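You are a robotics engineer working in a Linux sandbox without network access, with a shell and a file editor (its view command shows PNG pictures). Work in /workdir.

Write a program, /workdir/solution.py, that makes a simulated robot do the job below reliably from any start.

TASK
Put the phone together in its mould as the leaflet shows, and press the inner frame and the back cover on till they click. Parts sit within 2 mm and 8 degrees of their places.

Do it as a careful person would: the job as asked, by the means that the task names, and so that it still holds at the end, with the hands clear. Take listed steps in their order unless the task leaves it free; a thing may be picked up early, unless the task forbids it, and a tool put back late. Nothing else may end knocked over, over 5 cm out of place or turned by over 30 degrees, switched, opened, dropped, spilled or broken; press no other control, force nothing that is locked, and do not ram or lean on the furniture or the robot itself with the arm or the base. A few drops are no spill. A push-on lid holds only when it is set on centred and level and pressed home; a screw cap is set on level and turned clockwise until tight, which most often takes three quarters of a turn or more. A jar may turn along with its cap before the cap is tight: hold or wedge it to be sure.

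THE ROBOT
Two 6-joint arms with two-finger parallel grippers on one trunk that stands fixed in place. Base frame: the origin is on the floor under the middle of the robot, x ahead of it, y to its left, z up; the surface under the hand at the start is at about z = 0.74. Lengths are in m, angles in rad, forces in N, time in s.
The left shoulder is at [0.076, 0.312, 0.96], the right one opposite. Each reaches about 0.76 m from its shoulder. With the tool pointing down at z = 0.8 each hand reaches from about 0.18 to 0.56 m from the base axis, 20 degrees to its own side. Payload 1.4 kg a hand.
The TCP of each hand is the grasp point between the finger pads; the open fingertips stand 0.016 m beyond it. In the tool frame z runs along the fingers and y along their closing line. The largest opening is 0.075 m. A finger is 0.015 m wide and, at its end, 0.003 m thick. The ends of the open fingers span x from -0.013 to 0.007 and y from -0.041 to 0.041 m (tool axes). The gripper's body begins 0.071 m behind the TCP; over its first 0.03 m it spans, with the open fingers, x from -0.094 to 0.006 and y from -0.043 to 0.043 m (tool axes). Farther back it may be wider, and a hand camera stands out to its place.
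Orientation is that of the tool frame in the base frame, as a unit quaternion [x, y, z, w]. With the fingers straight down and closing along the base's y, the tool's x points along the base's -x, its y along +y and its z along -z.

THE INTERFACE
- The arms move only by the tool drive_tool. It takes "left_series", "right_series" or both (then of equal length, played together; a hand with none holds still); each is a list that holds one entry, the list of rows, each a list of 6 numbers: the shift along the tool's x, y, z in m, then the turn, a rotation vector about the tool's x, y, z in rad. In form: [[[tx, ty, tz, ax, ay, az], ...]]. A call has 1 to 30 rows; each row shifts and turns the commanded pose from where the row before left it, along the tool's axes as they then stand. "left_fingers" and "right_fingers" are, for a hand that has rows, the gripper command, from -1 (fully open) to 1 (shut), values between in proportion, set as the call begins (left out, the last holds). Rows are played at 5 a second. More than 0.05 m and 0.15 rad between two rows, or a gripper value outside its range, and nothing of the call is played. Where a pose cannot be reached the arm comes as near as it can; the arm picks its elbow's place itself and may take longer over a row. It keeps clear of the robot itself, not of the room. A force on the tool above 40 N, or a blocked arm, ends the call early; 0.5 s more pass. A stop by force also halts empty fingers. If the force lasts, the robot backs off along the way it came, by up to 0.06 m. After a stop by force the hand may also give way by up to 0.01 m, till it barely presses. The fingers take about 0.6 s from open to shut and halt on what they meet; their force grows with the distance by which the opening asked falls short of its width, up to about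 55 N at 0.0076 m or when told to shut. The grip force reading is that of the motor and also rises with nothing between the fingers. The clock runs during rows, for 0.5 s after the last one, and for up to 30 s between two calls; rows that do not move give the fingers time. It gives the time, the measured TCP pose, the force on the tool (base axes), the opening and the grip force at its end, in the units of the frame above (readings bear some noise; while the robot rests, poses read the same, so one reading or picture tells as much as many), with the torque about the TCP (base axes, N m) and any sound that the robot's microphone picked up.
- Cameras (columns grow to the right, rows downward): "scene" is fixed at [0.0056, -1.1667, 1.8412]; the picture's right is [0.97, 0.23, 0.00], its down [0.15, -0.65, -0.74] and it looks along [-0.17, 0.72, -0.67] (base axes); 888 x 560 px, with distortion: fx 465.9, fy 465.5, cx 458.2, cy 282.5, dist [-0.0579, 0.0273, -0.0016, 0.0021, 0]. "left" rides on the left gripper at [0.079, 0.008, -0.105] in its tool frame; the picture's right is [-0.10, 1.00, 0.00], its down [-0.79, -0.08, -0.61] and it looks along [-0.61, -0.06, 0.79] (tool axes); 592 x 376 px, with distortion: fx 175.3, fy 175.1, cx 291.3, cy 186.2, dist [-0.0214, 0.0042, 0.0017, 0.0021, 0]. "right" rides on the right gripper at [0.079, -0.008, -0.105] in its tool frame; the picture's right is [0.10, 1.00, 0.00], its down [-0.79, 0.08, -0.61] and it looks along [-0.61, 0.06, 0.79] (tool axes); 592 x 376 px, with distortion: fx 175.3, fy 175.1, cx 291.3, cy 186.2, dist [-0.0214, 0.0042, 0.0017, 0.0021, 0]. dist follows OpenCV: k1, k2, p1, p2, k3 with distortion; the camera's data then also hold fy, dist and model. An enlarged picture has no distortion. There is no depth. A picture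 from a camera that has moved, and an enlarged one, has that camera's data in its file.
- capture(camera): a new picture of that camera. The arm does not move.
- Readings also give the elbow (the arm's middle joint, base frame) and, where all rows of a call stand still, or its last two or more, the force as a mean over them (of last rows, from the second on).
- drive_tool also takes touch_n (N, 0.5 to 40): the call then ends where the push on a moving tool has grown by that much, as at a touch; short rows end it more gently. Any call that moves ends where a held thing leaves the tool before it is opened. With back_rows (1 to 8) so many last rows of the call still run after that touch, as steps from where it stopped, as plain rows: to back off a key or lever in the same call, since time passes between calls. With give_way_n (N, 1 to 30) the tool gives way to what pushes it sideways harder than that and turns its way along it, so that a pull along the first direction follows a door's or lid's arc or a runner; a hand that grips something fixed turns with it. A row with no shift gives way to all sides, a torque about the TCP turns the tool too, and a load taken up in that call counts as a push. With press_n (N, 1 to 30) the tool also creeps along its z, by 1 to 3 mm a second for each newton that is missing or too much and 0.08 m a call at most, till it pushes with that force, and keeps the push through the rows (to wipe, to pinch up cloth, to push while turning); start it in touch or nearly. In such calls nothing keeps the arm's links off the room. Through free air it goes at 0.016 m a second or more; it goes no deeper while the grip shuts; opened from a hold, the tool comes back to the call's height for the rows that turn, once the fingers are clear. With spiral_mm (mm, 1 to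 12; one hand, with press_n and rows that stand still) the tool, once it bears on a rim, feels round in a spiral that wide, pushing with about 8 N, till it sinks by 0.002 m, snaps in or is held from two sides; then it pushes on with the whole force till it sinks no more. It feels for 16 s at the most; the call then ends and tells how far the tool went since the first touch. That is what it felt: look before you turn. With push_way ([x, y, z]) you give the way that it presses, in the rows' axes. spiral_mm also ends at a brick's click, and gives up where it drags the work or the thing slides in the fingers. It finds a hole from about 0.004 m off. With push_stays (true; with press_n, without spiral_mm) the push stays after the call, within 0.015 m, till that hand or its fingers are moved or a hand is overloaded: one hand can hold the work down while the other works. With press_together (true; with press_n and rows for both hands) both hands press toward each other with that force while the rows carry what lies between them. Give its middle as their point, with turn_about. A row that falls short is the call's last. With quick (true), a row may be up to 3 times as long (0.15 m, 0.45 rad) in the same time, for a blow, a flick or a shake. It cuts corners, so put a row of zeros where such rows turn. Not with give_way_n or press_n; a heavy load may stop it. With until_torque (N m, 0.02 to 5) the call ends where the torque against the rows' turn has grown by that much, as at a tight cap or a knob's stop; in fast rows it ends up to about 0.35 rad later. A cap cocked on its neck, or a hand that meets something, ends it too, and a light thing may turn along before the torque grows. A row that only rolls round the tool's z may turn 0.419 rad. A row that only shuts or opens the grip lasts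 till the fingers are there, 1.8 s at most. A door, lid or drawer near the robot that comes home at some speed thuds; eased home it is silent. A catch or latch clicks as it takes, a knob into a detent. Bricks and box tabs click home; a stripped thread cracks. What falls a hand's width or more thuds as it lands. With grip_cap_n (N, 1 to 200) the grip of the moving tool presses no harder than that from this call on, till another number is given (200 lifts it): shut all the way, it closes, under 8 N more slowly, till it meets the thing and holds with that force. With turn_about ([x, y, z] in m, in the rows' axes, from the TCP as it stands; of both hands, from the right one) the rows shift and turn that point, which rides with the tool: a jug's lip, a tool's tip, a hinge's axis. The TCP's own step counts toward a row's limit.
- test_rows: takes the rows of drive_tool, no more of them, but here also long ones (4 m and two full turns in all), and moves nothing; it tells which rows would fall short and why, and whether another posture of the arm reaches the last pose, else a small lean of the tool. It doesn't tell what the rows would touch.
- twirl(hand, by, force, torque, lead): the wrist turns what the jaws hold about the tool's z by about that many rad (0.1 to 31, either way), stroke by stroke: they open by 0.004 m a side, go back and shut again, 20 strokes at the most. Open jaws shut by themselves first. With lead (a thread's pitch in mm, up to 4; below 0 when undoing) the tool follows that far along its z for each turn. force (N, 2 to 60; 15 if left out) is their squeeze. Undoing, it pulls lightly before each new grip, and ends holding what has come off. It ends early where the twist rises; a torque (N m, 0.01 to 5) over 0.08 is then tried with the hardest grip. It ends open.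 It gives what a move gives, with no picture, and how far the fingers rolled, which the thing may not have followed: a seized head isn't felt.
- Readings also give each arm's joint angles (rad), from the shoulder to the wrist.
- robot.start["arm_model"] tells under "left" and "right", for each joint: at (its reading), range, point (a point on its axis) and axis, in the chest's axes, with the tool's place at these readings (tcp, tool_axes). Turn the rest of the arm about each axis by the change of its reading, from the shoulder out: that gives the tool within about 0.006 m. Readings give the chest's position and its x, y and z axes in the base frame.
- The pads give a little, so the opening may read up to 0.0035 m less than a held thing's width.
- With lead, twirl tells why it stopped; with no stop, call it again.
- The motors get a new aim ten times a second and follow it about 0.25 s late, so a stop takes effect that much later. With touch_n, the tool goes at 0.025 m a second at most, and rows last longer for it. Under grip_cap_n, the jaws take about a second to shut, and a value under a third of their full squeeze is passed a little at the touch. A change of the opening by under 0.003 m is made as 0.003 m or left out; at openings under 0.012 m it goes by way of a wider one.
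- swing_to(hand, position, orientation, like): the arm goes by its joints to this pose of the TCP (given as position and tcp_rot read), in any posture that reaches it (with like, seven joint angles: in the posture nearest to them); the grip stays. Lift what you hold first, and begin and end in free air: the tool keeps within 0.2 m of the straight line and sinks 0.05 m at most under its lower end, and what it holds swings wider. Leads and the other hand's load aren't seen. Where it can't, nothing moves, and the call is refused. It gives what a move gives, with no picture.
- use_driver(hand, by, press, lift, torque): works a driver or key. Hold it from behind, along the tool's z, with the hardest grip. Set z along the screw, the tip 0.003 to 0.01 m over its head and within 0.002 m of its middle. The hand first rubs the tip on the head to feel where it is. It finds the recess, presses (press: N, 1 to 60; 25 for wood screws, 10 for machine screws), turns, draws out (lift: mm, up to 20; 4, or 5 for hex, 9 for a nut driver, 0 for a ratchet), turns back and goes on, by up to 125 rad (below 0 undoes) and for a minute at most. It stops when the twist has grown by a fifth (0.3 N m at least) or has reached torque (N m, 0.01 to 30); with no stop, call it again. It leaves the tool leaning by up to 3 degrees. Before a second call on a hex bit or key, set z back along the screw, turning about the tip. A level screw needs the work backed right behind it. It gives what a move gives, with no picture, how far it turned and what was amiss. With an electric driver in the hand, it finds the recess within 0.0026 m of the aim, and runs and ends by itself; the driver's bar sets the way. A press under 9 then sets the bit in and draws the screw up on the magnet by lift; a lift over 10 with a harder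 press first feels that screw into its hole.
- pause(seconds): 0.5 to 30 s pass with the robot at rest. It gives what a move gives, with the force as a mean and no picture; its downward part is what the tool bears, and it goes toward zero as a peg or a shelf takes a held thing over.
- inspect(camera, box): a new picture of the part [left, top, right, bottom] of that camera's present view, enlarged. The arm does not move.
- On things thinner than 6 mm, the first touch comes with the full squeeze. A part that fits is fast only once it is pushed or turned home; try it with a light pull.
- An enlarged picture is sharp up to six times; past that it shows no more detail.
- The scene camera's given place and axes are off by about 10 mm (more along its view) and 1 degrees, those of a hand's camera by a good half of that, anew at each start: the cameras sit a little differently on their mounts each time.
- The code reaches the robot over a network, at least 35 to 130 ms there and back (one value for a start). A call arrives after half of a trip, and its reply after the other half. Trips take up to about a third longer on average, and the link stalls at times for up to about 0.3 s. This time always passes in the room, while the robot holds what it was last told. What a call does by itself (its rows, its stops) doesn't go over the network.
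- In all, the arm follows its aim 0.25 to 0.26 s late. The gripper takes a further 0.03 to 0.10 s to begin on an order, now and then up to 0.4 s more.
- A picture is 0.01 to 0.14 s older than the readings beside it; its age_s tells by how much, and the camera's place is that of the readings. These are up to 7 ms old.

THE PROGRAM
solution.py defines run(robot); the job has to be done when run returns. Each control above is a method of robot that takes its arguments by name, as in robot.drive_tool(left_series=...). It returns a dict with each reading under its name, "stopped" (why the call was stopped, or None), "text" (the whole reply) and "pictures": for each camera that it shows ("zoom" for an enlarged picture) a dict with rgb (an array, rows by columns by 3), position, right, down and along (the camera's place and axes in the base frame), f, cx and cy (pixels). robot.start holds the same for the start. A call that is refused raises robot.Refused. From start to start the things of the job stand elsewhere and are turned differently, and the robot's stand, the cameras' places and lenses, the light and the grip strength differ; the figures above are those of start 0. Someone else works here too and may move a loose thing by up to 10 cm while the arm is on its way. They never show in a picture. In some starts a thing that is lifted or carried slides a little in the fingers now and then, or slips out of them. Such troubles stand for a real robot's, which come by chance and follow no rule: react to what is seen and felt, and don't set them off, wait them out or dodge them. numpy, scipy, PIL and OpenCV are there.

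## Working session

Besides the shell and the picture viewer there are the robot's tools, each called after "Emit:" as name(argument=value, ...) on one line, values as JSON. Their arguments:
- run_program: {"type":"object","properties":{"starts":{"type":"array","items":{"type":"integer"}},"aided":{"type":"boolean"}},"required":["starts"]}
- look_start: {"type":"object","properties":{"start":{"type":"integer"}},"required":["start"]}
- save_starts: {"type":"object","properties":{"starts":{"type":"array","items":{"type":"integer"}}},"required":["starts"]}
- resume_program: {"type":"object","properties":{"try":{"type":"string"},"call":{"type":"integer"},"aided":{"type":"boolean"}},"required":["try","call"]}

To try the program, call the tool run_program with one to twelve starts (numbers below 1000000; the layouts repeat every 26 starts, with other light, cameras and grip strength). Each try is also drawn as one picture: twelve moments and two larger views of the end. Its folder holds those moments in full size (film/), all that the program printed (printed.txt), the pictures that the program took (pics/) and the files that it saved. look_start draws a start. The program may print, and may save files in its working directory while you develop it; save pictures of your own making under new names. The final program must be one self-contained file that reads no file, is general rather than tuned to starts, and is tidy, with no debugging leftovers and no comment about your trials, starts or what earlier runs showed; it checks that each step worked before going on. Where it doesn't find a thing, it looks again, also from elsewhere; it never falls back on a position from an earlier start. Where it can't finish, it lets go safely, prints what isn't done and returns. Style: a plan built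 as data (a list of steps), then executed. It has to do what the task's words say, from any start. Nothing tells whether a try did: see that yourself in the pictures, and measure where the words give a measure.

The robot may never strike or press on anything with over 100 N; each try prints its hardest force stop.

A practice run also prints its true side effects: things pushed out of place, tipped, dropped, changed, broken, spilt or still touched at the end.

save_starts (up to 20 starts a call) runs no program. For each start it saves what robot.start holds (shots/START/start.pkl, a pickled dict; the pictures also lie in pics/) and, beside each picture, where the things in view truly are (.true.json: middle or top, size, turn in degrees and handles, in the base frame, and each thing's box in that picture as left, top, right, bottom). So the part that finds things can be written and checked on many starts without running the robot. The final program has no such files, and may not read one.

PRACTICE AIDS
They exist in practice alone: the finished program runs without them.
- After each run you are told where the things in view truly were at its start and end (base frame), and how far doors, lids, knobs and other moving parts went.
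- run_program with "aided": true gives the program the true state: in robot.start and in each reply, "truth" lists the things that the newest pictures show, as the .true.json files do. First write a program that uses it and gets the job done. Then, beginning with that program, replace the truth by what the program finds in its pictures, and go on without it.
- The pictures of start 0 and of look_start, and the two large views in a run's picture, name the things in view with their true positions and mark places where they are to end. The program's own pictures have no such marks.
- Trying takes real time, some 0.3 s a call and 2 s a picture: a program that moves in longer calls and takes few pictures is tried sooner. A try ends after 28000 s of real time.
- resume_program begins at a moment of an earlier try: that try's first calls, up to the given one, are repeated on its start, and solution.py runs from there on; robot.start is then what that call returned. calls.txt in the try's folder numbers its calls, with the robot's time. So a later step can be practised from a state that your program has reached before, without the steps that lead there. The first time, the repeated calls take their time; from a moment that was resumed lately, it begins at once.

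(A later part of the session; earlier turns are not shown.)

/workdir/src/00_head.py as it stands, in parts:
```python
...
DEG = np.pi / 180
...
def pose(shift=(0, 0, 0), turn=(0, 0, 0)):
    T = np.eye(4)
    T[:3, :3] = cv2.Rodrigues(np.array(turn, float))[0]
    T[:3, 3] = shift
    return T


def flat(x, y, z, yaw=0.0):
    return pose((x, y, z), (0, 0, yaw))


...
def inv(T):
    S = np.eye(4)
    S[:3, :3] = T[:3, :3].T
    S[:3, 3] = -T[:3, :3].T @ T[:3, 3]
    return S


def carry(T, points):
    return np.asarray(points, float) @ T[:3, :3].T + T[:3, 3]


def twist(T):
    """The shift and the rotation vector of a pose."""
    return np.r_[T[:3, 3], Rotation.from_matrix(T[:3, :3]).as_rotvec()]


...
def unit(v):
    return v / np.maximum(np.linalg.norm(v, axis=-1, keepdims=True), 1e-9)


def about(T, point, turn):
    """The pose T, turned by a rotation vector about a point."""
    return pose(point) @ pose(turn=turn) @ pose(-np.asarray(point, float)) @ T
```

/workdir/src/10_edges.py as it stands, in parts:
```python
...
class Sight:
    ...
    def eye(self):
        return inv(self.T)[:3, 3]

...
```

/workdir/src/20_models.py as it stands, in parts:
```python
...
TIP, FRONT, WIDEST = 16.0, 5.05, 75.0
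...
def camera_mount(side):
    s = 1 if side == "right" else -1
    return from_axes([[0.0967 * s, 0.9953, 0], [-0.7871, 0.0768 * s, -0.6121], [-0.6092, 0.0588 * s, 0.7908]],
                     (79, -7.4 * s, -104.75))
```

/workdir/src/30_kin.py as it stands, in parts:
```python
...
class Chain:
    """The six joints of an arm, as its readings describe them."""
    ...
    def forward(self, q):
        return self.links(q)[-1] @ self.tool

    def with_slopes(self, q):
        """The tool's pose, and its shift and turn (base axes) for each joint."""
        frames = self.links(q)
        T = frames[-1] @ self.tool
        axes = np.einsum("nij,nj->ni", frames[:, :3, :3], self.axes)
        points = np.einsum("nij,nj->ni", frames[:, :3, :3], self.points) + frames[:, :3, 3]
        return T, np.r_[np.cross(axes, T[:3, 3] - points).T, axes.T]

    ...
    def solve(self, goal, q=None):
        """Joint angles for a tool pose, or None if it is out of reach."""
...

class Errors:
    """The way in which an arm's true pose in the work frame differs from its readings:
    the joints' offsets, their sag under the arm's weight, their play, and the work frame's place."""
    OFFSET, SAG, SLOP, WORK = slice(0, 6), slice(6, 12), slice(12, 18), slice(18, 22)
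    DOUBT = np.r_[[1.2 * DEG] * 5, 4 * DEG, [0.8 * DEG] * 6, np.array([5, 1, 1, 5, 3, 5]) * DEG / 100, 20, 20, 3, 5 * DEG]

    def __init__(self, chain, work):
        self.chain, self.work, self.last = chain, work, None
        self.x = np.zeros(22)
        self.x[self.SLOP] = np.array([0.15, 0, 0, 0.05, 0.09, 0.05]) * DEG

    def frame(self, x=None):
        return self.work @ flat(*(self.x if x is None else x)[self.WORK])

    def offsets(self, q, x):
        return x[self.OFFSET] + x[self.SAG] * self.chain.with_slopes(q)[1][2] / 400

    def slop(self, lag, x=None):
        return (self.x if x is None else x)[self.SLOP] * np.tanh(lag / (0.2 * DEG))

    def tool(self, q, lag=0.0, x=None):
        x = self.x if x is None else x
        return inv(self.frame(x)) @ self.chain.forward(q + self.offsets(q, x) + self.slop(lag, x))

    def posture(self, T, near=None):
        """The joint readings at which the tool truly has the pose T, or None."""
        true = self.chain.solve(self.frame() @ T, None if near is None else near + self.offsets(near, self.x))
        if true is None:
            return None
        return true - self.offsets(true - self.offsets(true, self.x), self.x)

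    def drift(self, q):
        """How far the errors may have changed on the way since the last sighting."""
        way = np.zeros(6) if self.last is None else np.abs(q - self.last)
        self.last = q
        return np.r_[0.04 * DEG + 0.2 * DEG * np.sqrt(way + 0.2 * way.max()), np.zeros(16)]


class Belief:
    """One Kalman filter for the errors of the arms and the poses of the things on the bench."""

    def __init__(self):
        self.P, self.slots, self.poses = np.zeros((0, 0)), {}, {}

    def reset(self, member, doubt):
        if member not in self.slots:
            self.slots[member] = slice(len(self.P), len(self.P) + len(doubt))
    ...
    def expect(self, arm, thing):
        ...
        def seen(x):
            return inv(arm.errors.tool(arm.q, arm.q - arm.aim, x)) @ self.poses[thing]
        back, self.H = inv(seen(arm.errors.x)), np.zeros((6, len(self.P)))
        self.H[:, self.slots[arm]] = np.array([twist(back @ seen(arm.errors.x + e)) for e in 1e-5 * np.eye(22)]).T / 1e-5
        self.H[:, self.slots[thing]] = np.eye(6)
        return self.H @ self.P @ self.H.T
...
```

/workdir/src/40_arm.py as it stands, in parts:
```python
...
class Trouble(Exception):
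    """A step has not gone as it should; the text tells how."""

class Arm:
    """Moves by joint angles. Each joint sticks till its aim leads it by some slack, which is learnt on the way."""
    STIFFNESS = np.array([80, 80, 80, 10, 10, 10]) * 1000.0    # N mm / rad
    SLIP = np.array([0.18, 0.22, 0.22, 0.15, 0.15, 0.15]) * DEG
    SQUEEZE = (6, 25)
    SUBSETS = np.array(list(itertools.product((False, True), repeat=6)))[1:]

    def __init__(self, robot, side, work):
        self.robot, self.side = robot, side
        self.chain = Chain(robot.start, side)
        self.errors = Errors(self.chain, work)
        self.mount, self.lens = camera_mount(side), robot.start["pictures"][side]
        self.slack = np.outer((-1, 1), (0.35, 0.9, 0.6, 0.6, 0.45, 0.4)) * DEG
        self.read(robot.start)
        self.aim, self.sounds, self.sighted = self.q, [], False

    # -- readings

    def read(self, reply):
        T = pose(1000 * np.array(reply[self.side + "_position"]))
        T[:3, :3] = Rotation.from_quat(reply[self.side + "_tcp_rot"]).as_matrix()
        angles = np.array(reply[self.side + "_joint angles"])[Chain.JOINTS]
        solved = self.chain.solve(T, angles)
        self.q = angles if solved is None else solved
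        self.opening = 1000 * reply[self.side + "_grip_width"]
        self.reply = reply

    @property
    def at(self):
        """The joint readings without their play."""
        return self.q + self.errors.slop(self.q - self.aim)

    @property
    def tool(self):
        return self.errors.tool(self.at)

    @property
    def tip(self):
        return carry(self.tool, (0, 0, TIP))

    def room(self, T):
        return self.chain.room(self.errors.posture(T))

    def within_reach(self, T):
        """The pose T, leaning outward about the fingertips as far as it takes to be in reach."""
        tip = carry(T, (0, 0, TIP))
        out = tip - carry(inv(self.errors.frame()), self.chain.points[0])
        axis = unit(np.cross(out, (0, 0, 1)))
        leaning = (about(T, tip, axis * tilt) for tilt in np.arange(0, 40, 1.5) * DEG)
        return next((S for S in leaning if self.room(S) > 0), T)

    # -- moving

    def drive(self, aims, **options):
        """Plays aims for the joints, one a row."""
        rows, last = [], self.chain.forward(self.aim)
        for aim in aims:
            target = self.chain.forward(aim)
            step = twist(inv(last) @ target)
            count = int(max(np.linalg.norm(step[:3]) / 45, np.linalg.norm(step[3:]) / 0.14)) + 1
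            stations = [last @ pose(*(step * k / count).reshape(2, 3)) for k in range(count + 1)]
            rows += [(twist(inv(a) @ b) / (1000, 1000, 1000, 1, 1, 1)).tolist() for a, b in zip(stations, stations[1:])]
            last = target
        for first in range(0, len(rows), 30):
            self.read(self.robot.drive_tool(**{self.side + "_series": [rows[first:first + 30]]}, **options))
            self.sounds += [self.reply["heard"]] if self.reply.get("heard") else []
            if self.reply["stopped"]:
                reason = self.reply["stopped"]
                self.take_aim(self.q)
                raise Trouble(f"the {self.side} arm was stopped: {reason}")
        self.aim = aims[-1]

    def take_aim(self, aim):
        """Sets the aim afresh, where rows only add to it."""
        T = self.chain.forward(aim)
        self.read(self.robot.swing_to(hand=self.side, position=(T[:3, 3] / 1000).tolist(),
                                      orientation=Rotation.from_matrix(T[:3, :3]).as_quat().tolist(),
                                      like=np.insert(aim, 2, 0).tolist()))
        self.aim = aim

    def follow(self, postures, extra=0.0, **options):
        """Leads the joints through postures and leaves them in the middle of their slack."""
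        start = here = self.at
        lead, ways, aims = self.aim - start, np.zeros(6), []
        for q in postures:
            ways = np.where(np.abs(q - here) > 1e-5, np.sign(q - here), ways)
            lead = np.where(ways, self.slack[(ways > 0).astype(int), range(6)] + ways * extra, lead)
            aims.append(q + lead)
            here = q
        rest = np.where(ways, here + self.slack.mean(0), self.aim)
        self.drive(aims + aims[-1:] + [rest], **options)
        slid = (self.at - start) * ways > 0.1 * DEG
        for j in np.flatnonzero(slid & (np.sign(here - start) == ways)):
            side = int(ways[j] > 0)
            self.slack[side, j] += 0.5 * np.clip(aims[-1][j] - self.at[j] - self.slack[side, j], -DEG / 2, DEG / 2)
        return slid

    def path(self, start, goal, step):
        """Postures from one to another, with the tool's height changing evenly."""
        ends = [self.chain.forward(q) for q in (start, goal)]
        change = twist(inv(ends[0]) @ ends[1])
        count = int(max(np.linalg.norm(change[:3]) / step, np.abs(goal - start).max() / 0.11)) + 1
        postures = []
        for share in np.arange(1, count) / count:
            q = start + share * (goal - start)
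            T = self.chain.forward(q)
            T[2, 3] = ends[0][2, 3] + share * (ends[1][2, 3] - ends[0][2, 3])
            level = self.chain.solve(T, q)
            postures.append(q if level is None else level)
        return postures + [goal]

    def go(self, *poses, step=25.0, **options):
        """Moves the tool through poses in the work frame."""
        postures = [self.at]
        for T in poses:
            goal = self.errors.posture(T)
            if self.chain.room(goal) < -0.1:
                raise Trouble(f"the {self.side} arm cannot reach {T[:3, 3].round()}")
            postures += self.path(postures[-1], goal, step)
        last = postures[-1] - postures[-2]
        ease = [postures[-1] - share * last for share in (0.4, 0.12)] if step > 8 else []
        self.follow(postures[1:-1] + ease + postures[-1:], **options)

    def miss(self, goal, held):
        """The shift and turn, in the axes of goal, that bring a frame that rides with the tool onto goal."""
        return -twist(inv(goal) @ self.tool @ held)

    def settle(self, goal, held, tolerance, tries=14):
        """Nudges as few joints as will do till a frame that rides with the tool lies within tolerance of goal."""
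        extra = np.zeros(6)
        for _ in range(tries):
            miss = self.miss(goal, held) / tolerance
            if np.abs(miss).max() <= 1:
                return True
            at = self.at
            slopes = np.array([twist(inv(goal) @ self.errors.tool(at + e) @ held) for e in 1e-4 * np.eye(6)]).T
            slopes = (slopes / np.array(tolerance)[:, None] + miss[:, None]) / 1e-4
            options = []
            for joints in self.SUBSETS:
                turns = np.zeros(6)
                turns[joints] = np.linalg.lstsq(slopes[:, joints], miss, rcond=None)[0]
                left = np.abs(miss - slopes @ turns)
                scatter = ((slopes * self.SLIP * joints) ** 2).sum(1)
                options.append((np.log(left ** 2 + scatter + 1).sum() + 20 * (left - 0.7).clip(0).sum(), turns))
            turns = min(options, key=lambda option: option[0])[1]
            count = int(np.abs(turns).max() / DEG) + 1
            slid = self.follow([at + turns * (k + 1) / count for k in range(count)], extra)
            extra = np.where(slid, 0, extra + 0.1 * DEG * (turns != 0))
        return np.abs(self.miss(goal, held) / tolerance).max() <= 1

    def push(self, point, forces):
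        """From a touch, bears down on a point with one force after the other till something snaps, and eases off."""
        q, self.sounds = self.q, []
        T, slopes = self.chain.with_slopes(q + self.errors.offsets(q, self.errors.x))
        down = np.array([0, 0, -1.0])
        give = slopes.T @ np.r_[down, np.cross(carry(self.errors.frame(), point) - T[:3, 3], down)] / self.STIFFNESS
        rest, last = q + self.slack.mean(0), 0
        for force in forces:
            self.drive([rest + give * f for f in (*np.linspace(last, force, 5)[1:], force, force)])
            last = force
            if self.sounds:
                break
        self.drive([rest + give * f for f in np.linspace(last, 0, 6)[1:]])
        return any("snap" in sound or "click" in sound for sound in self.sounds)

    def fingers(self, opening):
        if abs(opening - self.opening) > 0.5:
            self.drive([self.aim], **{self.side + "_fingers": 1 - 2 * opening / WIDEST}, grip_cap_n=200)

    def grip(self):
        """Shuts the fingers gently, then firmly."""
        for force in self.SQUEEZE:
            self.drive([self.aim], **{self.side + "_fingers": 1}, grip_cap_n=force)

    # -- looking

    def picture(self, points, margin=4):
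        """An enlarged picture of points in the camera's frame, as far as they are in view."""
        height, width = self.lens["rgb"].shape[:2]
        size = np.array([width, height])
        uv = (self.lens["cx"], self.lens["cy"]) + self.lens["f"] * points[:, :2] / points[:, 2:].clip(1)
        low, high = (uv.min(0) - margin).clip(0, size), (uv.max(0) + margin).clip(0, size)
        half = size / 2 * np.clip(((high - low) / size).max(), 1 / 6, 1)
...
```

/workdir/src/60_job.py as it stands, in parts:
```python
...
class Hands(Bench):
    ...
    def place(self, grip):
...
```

View /workdir/pics/a.png

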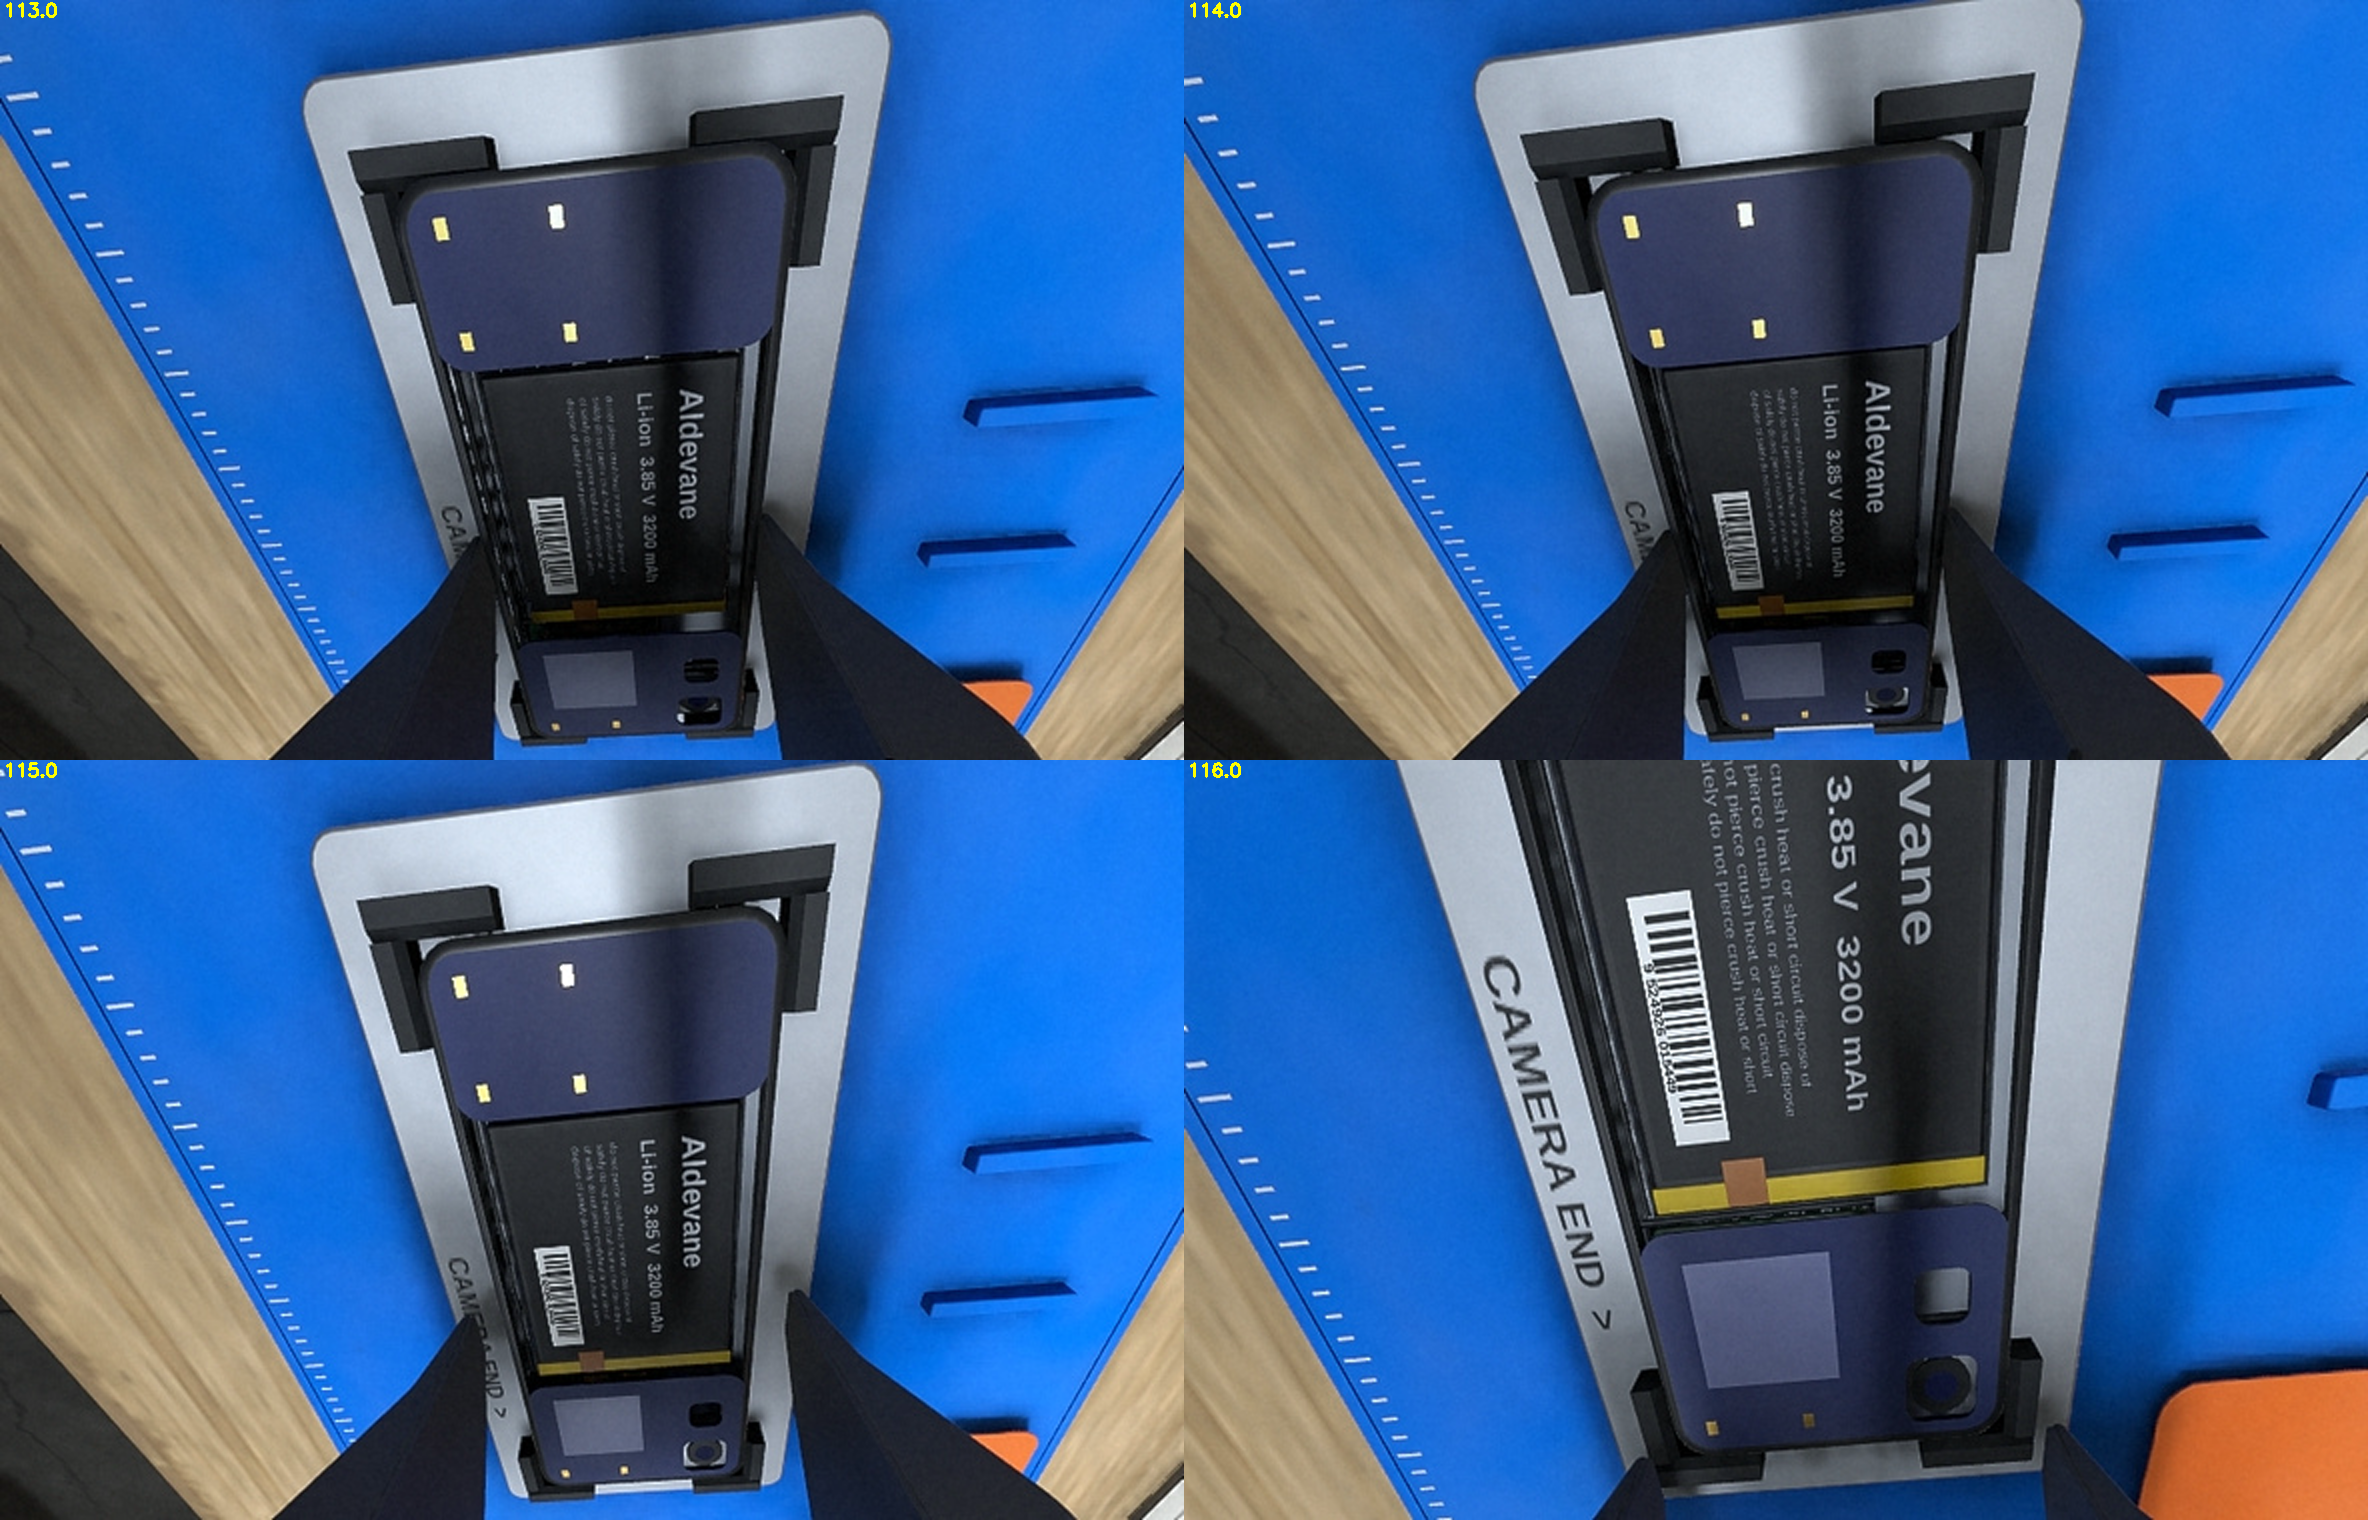

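```bash
cd /workdir; cp -r src dev/src_ctx6; python3 - <<'EOF'
import re
s=open('src/30_kin.py').read()
a=s.index('class Errors:');b=s.index('class Belief:')
s=s[:a]+'''class Errors:
    """The way in which an arm's true pose in the work frame differs from its readings: the joints' offsets,
    their sag under the arm's weight, the camera's skew about the fingertips, and the work frame's place."""
    OFFSET, SAG, SKEW, WORK = slice(0, 6), slice(6, 12), slice(12, 14), slice(14, 18)
    DOUBT = np.r_[[1.2 * DEG] * 5, 4 * DEG, [0.8 * DEG] * 6, [0.5 * DEG] * 2, 20, 20, 3, 5 * DEG]

    def __init__(self, chain, work):
        self.chain, self.work, self.last = chain, work, None
        self.x = np.zeros(len(self.DOUBT))

    def frame(self, x=None):
        return self.work @ flat(*(self.x if x is None else x)[self.WORK])

    def offsets(self, q, x):
        return x[self.OFFSET] + x[self.SAG] * self.chain.with_slopes(q)[1][2] / 400

    def skew(self, x):
        return about(np.eye(4), (0, 0, TIP), (*x[self.SKEW], 0))

    def tool(self, q, x=None):
        x = self.x if x is None else x
        return inv(self.frame(x)) @ self.chain.forward(q + self.offsets(q, x)) @ self.skew(x)

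    def posture(self, T):
        """The joint readings at which the tool truly has the pose T, or None."""
        true = self.chain.solve(self.frame() @ T @ inv(self.skew(self.x)))
        if true is None:
            return None
        return true - self.offsets(true - self.offsets(true, self.x), self.x)

    def drift(self, q):
        """How far the errors may have changed on the way since the last sighting."""
        way = np.zeros(6) if self.last is None else np.abs(q - self.last)
        self.last = q
        return np.r_[0.04 * DEG + 0.25 * DEG * np.sqrt(way + 0.3 * way.max()), np.zeros(len(self.x) - 6)]


'''+s[b:]
s=s.replace('''            return inv(arm.errors.tool(arm.q, arm.q - arm.aim, x)) @ self.poses[thing]
        back, self.H = inv(seen(arm.errors.x)), np.zeros((6, len(self.P)))
        self.H[:, self.slots[arm]] = np.array([twist(back @ seen(arm.errors.x + e)) for e in 1e-5 * np.eye(22)]).T / 1e-5
''','''            return inv(arm.errors.tool(arm.q, x)) @ self.poses[thing]
        x = arm.errors.x
        back, self.H = inv(seen(x)), np.zeros((6, len(self.P)))
        self.H[:, self.slots[arm]] = np.array([twist(back @ seen(x + e)) for e in 1e-5 * np.eye(len(x))]).T / 1e-5
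''')
open('src/30_kin.py','w').write(s)

s=open('src/40_arm.py').read()
a=s.index('class Arm:');b=s.index('    # -- looking')
s=s[:a]+'''class Arm:
    """Moves by joint angles. A joint sticks till its aim leads it by its slack, and comes to rest a little by chance."""
    STIFFNESS = np.array([80, 80, 80, 10, 10, 10]) * 1000.0    # N mm / rad
    SLACK = np.array([0.33, 1.0, 0.44, 0.56, 0.56, 0.38]) * DEG
    ROW = np.array([1000, 1000, 1000, 1, 1, 1])
    SQUEEZE = (6, 25)

    def __init__(self, robot, side, work):
        self.robot, self.side = robot, side
        self.chain = Chain(robot.start, side)
        self.errors = Errors(self.chain, work)
        self.mount, self.lens = camera_mount(side), robot.start["pictures"][side]
        self.clicks, self.sighted = 0, False
        self.read(robot.start)
        self.take_aim()

    # -- readings

    def read(self, reply):
        """Takes the joint angles that agree best with the rounded readings of the angles and the pose."""
        angles = np.array(reply[self.side + "_joint angles"])[Chain.JOINTS]
        T, slopes = self.chain.with_slopes(angles)
        turn = Rotation.from_quat(reply[self.side + "_tcp_rot"]) * Rotation.from_matrix(T[:3, :3].T)
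        miss = np.r_[1000 * np.array(reply[self.side + "_position"]) - T[:3, 3], turn.as_rotvec(), np.zeros(6)]
        noise = np.repeat([0.1, 0.0007, 0.0006], [3, 3, 6])
        self.q = angles + np.linalg.lstsq(np.r_[slopes, np.eye(6)] / noise[:, None], miss / noise, rcond=None)[0]
        self.opening = 1000 * reply[self.side + "_grip_width"]
        self.clicks += any(word in str(reply.get("heard")) for word in ("snap", "click"))

    @property
    def tool(self):
        return self.errors.tool(self.q)

    @property
    def tip(self):
        return carry(self.tool, (0, 0, TIP))

    def room(self, T):
        return self.chain.room(self.errors.posture(T))

    def strain(self, T):
        """How awkward a pose is: the straighter the elbow, the less sure is the hand."""
        q = self.errors.posture(T)
        room = self.chain.room(q)
        return np.inf if room < 0.03 else 3 / (q[2] - 0.2) + 10 * max(0.15 - room, 0)

    def within_reach(self, T):
        """The pose T, leaning outward about the fingertips as far as it takes to be in reach."""
        tip = carry(T, (0, 0, TIP))
        out = tip - carry(inv(self.errors.frame()), self.chain.points[0])
        axis = unit(np.cross(out, (0, 0, 1)))
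        leaning = (about(T, tip, axis * tilt) for tilt in np.arange(0, 40, 1.5) * DEG)
        return next((S for S in leaning if self.room(S) > 0), T)

    # -- moving

    def take_aim(self):
        """Sets the commanded pose afresh, to where the arm is; rows only add to it."""
        self.command = T = self.chain.forward(self.q)
        self.bias, self.bias_doubt = np.zeros(6), 2.0
        self.read(self.robot.swing_to(hand=self.side, position=(T[:3, 3] / 1000).tolist(),
                                      orientation=Rotation.from_matrix(T[:3, :3]).as_quat().tolist(),
                                      like=np.insert(self.q, 2, 0).tolist()))

    def play(self, rows, **options):
        for first in range(0, len(rows), 30):
            reply = self.robot.drive_tool(**{self.side + "_series": [rows[first:first + 30]]}, **options)
            self.read(reply)
            if reply["stopped"]:
                self.take_aim()
                raise Trouble(f"the {self.side} arm was stopped: {reply['stopped']}")

    def drive(self, aims):
        """Plays aims for the joints. The rows are rounded as the robot rounds them, so that they add up exactly."""
        rows = []
        for aim in aims:
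            target = self.chain.forward(aim)
            whole = twist(inv(self.command) @ target)
            for left in range(int(max(np.linalg.norm(whole[:3]) / 45, np.linalg.norm(whole[3:]) / 0.14)) + 1, 0, -1):
                row = (twist(inv(self.command) @ target) / left / self.ROW).round(4)
                self.command = self.command @ pose(*(row * self.ROW).reshape(2, 3))
                rows.append(row.tolist())
        self.play(rows)

    def follow(self, postures, free=True):
        """Leads the joints through postures and leaves their aims in the middle of their slack.
        A move that ends in free air also tells what bias the aims need."""
        here, lead, aims = self.q, np.zeros(6), []
        for q in postures:
            last, lead = lead, np.where(np.abs(q - here) > 1e-5, np.sign(q - here) * self.SLACK, lead)
            aims += [here + lead] * bool((last != lead).any() and np.abs(q - here).max() < 2 * DEG) + [q + lead]
            here = q
        self.bias_doubt += 0.02 + 2 * np.abs(here - self.q).max()
        self.drive(np.array(aims + [here + lead, here]) + self.bias)
        if free and np.abs(here - self.q).max() > 3 * DEG:
            self.take_aim()
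        elif free:
            self.bias_doubt /= 1 + self.bias_doubt
            self.bias = np.clip(self.bias + self.bias_doubt * (here - self.q), -1.5 * DEG, 1.5 * DEG)

    def posture(self, T):
        q = self.errors.posture(T)
        if self.chain.room(q) < -0.1:
            raise Trouble(f"the {self.side} arm cannot reach {T[:3, 3].round()}")
        return q

    def path(self, start, goal, step):
        """Postures from one to another, with the tool's height changing evenly."""
        ends = [self.chain.forward(q) for q in (start, goal)]
        change = twist(inv(ends[0]) @ ends[1])
        count = int(max(np.linalg.norm(change[:3]) / step, np.abs(goal - start).max() / 0.11)) + 1
        postures = []
        for share in np.arange(1, count) / count:
            q = start + share * (goal - start)
            T = self.chain.forward(q)
            T[2, 3] = ends[0][2, 3] + share * (ends[1][2, 3] - ends[0][2, 3])
            level = self.chain.solve(T, q)
            postures.append(q if level is None else level)
        return postures + [goal]

    def go(self, *poses, step=25.0, free=True):
        """Moves the tool through poses in the work frame."""
        postures = [self.q]
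        for T in poses:
            postures += self.path(postures[-1], self.posture(T), step)
        last = postures[-1] - postures[-2]
        ease = [postures[-1] - share * last for share in (0.4, 0.12)] if step > 8 else []
        self.follow(postures[1:-1] + ease + postures[-1:], free)

    def hop(self, T):
        """Comes down on a pose from 8 mm above it, with every joint sliding, always the same way."""
        goal, way = self.posture(T), np.array([0, 0, -0.7, 0, 0.6, 0.5]) * DEG
        slopes = self.chain.with_slopes(goal)[1][:3]
        way[[0, 1, 3]] = np.linalg.solve(slopes[:, [0, 1, 3]], (0, 0, 8) - slopes @ way)
        self.follow([(self.q + goal + way) / 2] + [goal + share * way for share in (1, 1, 0.75, 0.5, 0.25, 0)])

    def push(self, point, forces):
        """From a touch, bears on a point with one force (work frame) after the other till it clicks, and eases off."""
        start, clicks, frame = self.q, self.clicks, self.errors.frame()
        T, slopes = self.chain.with_slopes(start + self.errors.offsets(start, self.errors.x))
        lever, last = carry(frame, point) - T[:3, 3], start
        for force in np.array(forces) @ frame[:3, :3].T:
            aim = start + slopes.T @ np.r_[force, np.cross(lever, force)] / self.STIFFNESS
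            lead = np.sign(aim - last) * self.SLACK * np.minimum(np.abs(aim - last) / self.SLACK, 1)
            self.drive(np.r_[np.linspace(last, aim + lead, 5)[1:], [aim + lead] * 2] + self.bias)
            last = aim
            if self.clicks > clicks:
                break
        self.drive(np.linspace(last, start, 6)[1:] + self.bias)

    def fingers(self, opening):
        if abs(opening - self.opening) > 0.5:
            self.play([[0] * 6], **{self.side + "_fingers": 1 - 2 * opening / WIDEST}, grip_cap_n=200)

    def grip(self):
        """Shuts the fingers gently, then firmly."""
        for force in self.SQUEEZE:
            self.play([[0] * 6], **{self.side + "_fingers": 1}, grip_cap_n=force)

'''+s[b:]
open('src/40_arm.py','w').write(s)
EOF
grep -n "def push" -B2 -A14 dev/src_ctx6/40_arm.py | head -30; grep -n "PUSH" runs/0*/log.txt | head -20; sed -n 1,12p runs/020_start3/calls.txt | cut -c1-250
```

```text
156-        return np.abs(self.miss(goal, held) / tolerance).max() <= 1
157-
158:    def push(self, point, forces):
159-        """From a touch, bears down on a point with one force after the other till something snaps, and eases off."""
160-        q, self.sounds = self.q, []
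161-        T, slopes = self.chain.with_slopes(q + self.errors.offsets(q, self.errors.x))
162-        down = np.array([0, 0, -1.0])
163-        give = slopes.T @ np.r_[down, np.cross(carry(self.errors.frame(), point) - T[:3, 3], down)] / self.STIFFNESS
164-        rest, last = q + self.slack.mean(0), 0
165-        for force in forces:
166-            self.drive([rest + give * f for f in (*np.linspace(last, force, 5)[1:], force, force)])
167-            last = force
168-            if self.sounds:
169-                break
170-        self.drive([rest + give * f for f in np.linspace(last, 0, 6)[1:]])
171-        return any("snap" in sound or "click" in sound for sound in self.sounds)
172-
runs/018_start8/log.txt:41:PUSH (50 0 8.50) 5 tip [ 49.53 -20.86   8.33] dq [0.07 -0.22 0.64 -0.45 -0.23 -0.09] F (-7.30 8.20 2.60) {'stopped': None, 'time_s': 153.9}
runs/018_start8/log.txt:42:PUSH (50 0 8.50) 10 tip [ 49.81 -20.15   6.75] dq [0.00 0.94 -1.30 0.55 -0.26 0.01] F (-5.70 6.60 7.20) {'stopped': None, 'time_s': 155.8}
runs/018_start8/log.txt:43:PUSH (50 0 8.50) 15 tip [ 49.99 -20.14   5.63] dq [-0.01 0.38 0.04 -0.47 -0.34 -0.01] F (3.60 -4.60 12.70) {'stopped': None, 'time_s': 157.6}
runs/018_start8/log.txt:44:PUSH (50 0 8.50) 20 tip [ 50.02 -20.79   4.14] dq [0.05 0.52 0.11 -0.57 -0.35 0.05] F (-3.60 3.20 17.00) {'stopped': None, 'time_s': 159.5}
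runs/018_start8/log.txt:45:PUSH (50 0 8.50) 25 tip [ 50.24 -21.1    3.24] dq [0.05 0.50 0.35 -0.80 -0.47 0.06] F (-0.20 -0.30 21.30) {'stopped': None, 'time_s': 161.3}
runs/018_start8/log.txt:46:PUSH (50 0 8.50) 30 tip [ 48.94 -22.53   0.88] dq [0.06 1.01 -0.07 -0.32 -0.55 0.06] F (-0.10 -0.40 25.90) {'stopped': None, 'time_s': 163.2}
runs/019_start8/log.txt:4:PUSH (50 0 8.50) 8 tip [ 51.18 -20.12   7.77] dq [0.01 0.54 0.07 -0.17 -0.18 -0.07] F (-1.80 1.90 5.00) {'stopped': None, 'time_s': 167.1}
runs/019_start8/log.txt:6:PUSH (50 0 8.50) 16 tip [ 51.27 -20.38   5.28] dq [-0.01 0.86 -0.01 -0.31 -0.31 -0.08] F (-5.70 5.60 12.00) {'stopped': None, 'time_s': 168.9}
runs/019_start8/log.txt:8:PUSH (50 0 8.50) 24 tip [ 51.49 -20.89   3.57] dq [0.01 0.79 0.51 -0.77 -0.42 -0.06] F (-1.00 0.50 19.60) {'stopped': None, 'time_s': 170.8}
runs/019_start8/log.txt:10:PUSH (50 0 8.50) 32 tip [ 51.25 -22.37   1.4 ] dq [0.07 1.10 0.40 -0.66 -0.58 -0.00] F (-5.40 3.80 26.70) {'stopped': None, 'time_s': 172.7}
runs/019_start8/log.txt:17:PUSH (-58 0 8.50) 8 tip [-57.86 -21.52   7.75] dq [0.12 0.24 0.01 -0.24 -0.23 0.12] F (0.60 -0.90 6.30) {'stopped': None, 'time_s': 198.8}
runs/019_start8/log.txt:19:PUSH (-58 0 8.50) 16 tip [-57.53 -22.32   6.05] dq [0.21 0.34 0.25 -0.58 -0.22 0.22] F (-1.70 2.30 14.70) {'stopped': None, 'time_s': 200.7}
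runs/019_start8/log.txt:21:PUSH (-58 0 8.50) 24 tip [-57.85 -22.7    4.56] dq [0.13 0.61 0.11 -0.48 -0.45 0.13] F (-1.40 0.30 22.00) {'stopped': None, 'time_s': 202.6}
runs/019_start8/log.txt:23:PUSH (-58 0 8.50) 32 tip [-58.63 -24.23   2.17] dq [0.18 0.64 0.69 -0.98 -0.45 0.19] F (-2.00 2.00 28.80) {'stopped': None, 'time_s': 204.4}
runs/019_start8/log.txt:30:PUSH (0 0 8.50) 8 tip [  0.1  -19.59   7.9 ] dq [0.04 0.17 0.07 -0.25 -0.23 0.12] F (-4.60 6.20 6.70) {'stopped': None, 'time_s': 227.0}
runs/019_start8/log.txt:32:PUSH (0 0 8.50) 16 tip [  0.54 -20.25   6.1 ] dq [0.10 0.26 0.30 -0.59 -0.34 0.02] F (-2.60 3.40 14.40) {'stopped': None, 'time_s': 228.8}
runs/019_start8/log.txt:34:PUSH (0 0 8.50) 24 tip [  0.73 -20.91   4.51] dq [0.12 0.59 0.05 -0.45 -0.47 0.04] F (1.50 -0.50 21.40) {'stopped': None, 'time_s': 230.7}
runs/019_start8/log.txt:36:PUSH (0 0 8.50) 32 tip [ -0.3  -22.41   1.03] dq [0.12 0.84 0.43 -0.74 -0.61 0.04] F (1.50 -1.10 28.20) {'stopped': None, 'time_s': 232.5, 'heard': 'snap'}
runs/019_start8/log.txt:75:PUSH (0 0 10.00) 8 tip [ -0.13 -21.03   9.04] dq [-0.01 0.18 0.06 -0.12 -0.22 -0.02] F (-1.00 -1.60 6.70) {'stopped': None, 'time_s': 343.4}
runs/019_start8/log.txt:77:PUSH (0 0 10.00) 16 tip [ -0.05 -21.74   8.03] dq [0.00 0.12 0.41 -0.39 -0.34 -0.09] F (-0.80 -1.00 14.60) {'stopped': None, 'time_s': 345.2}
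1 1.1 s swing_to
2 2.9 s drive_tool
3 3.7 s swing_to
4 5.9 s drive_tool
5 8.9 s drive_tool
6 9.0 s inspect
7 10.2 s drive_tool
8 10.3 s inspect
9 11.3 s drive_tool
10 11.4 s inspect
11 13.8 s drive_tool
12 13.9 s inspect
```

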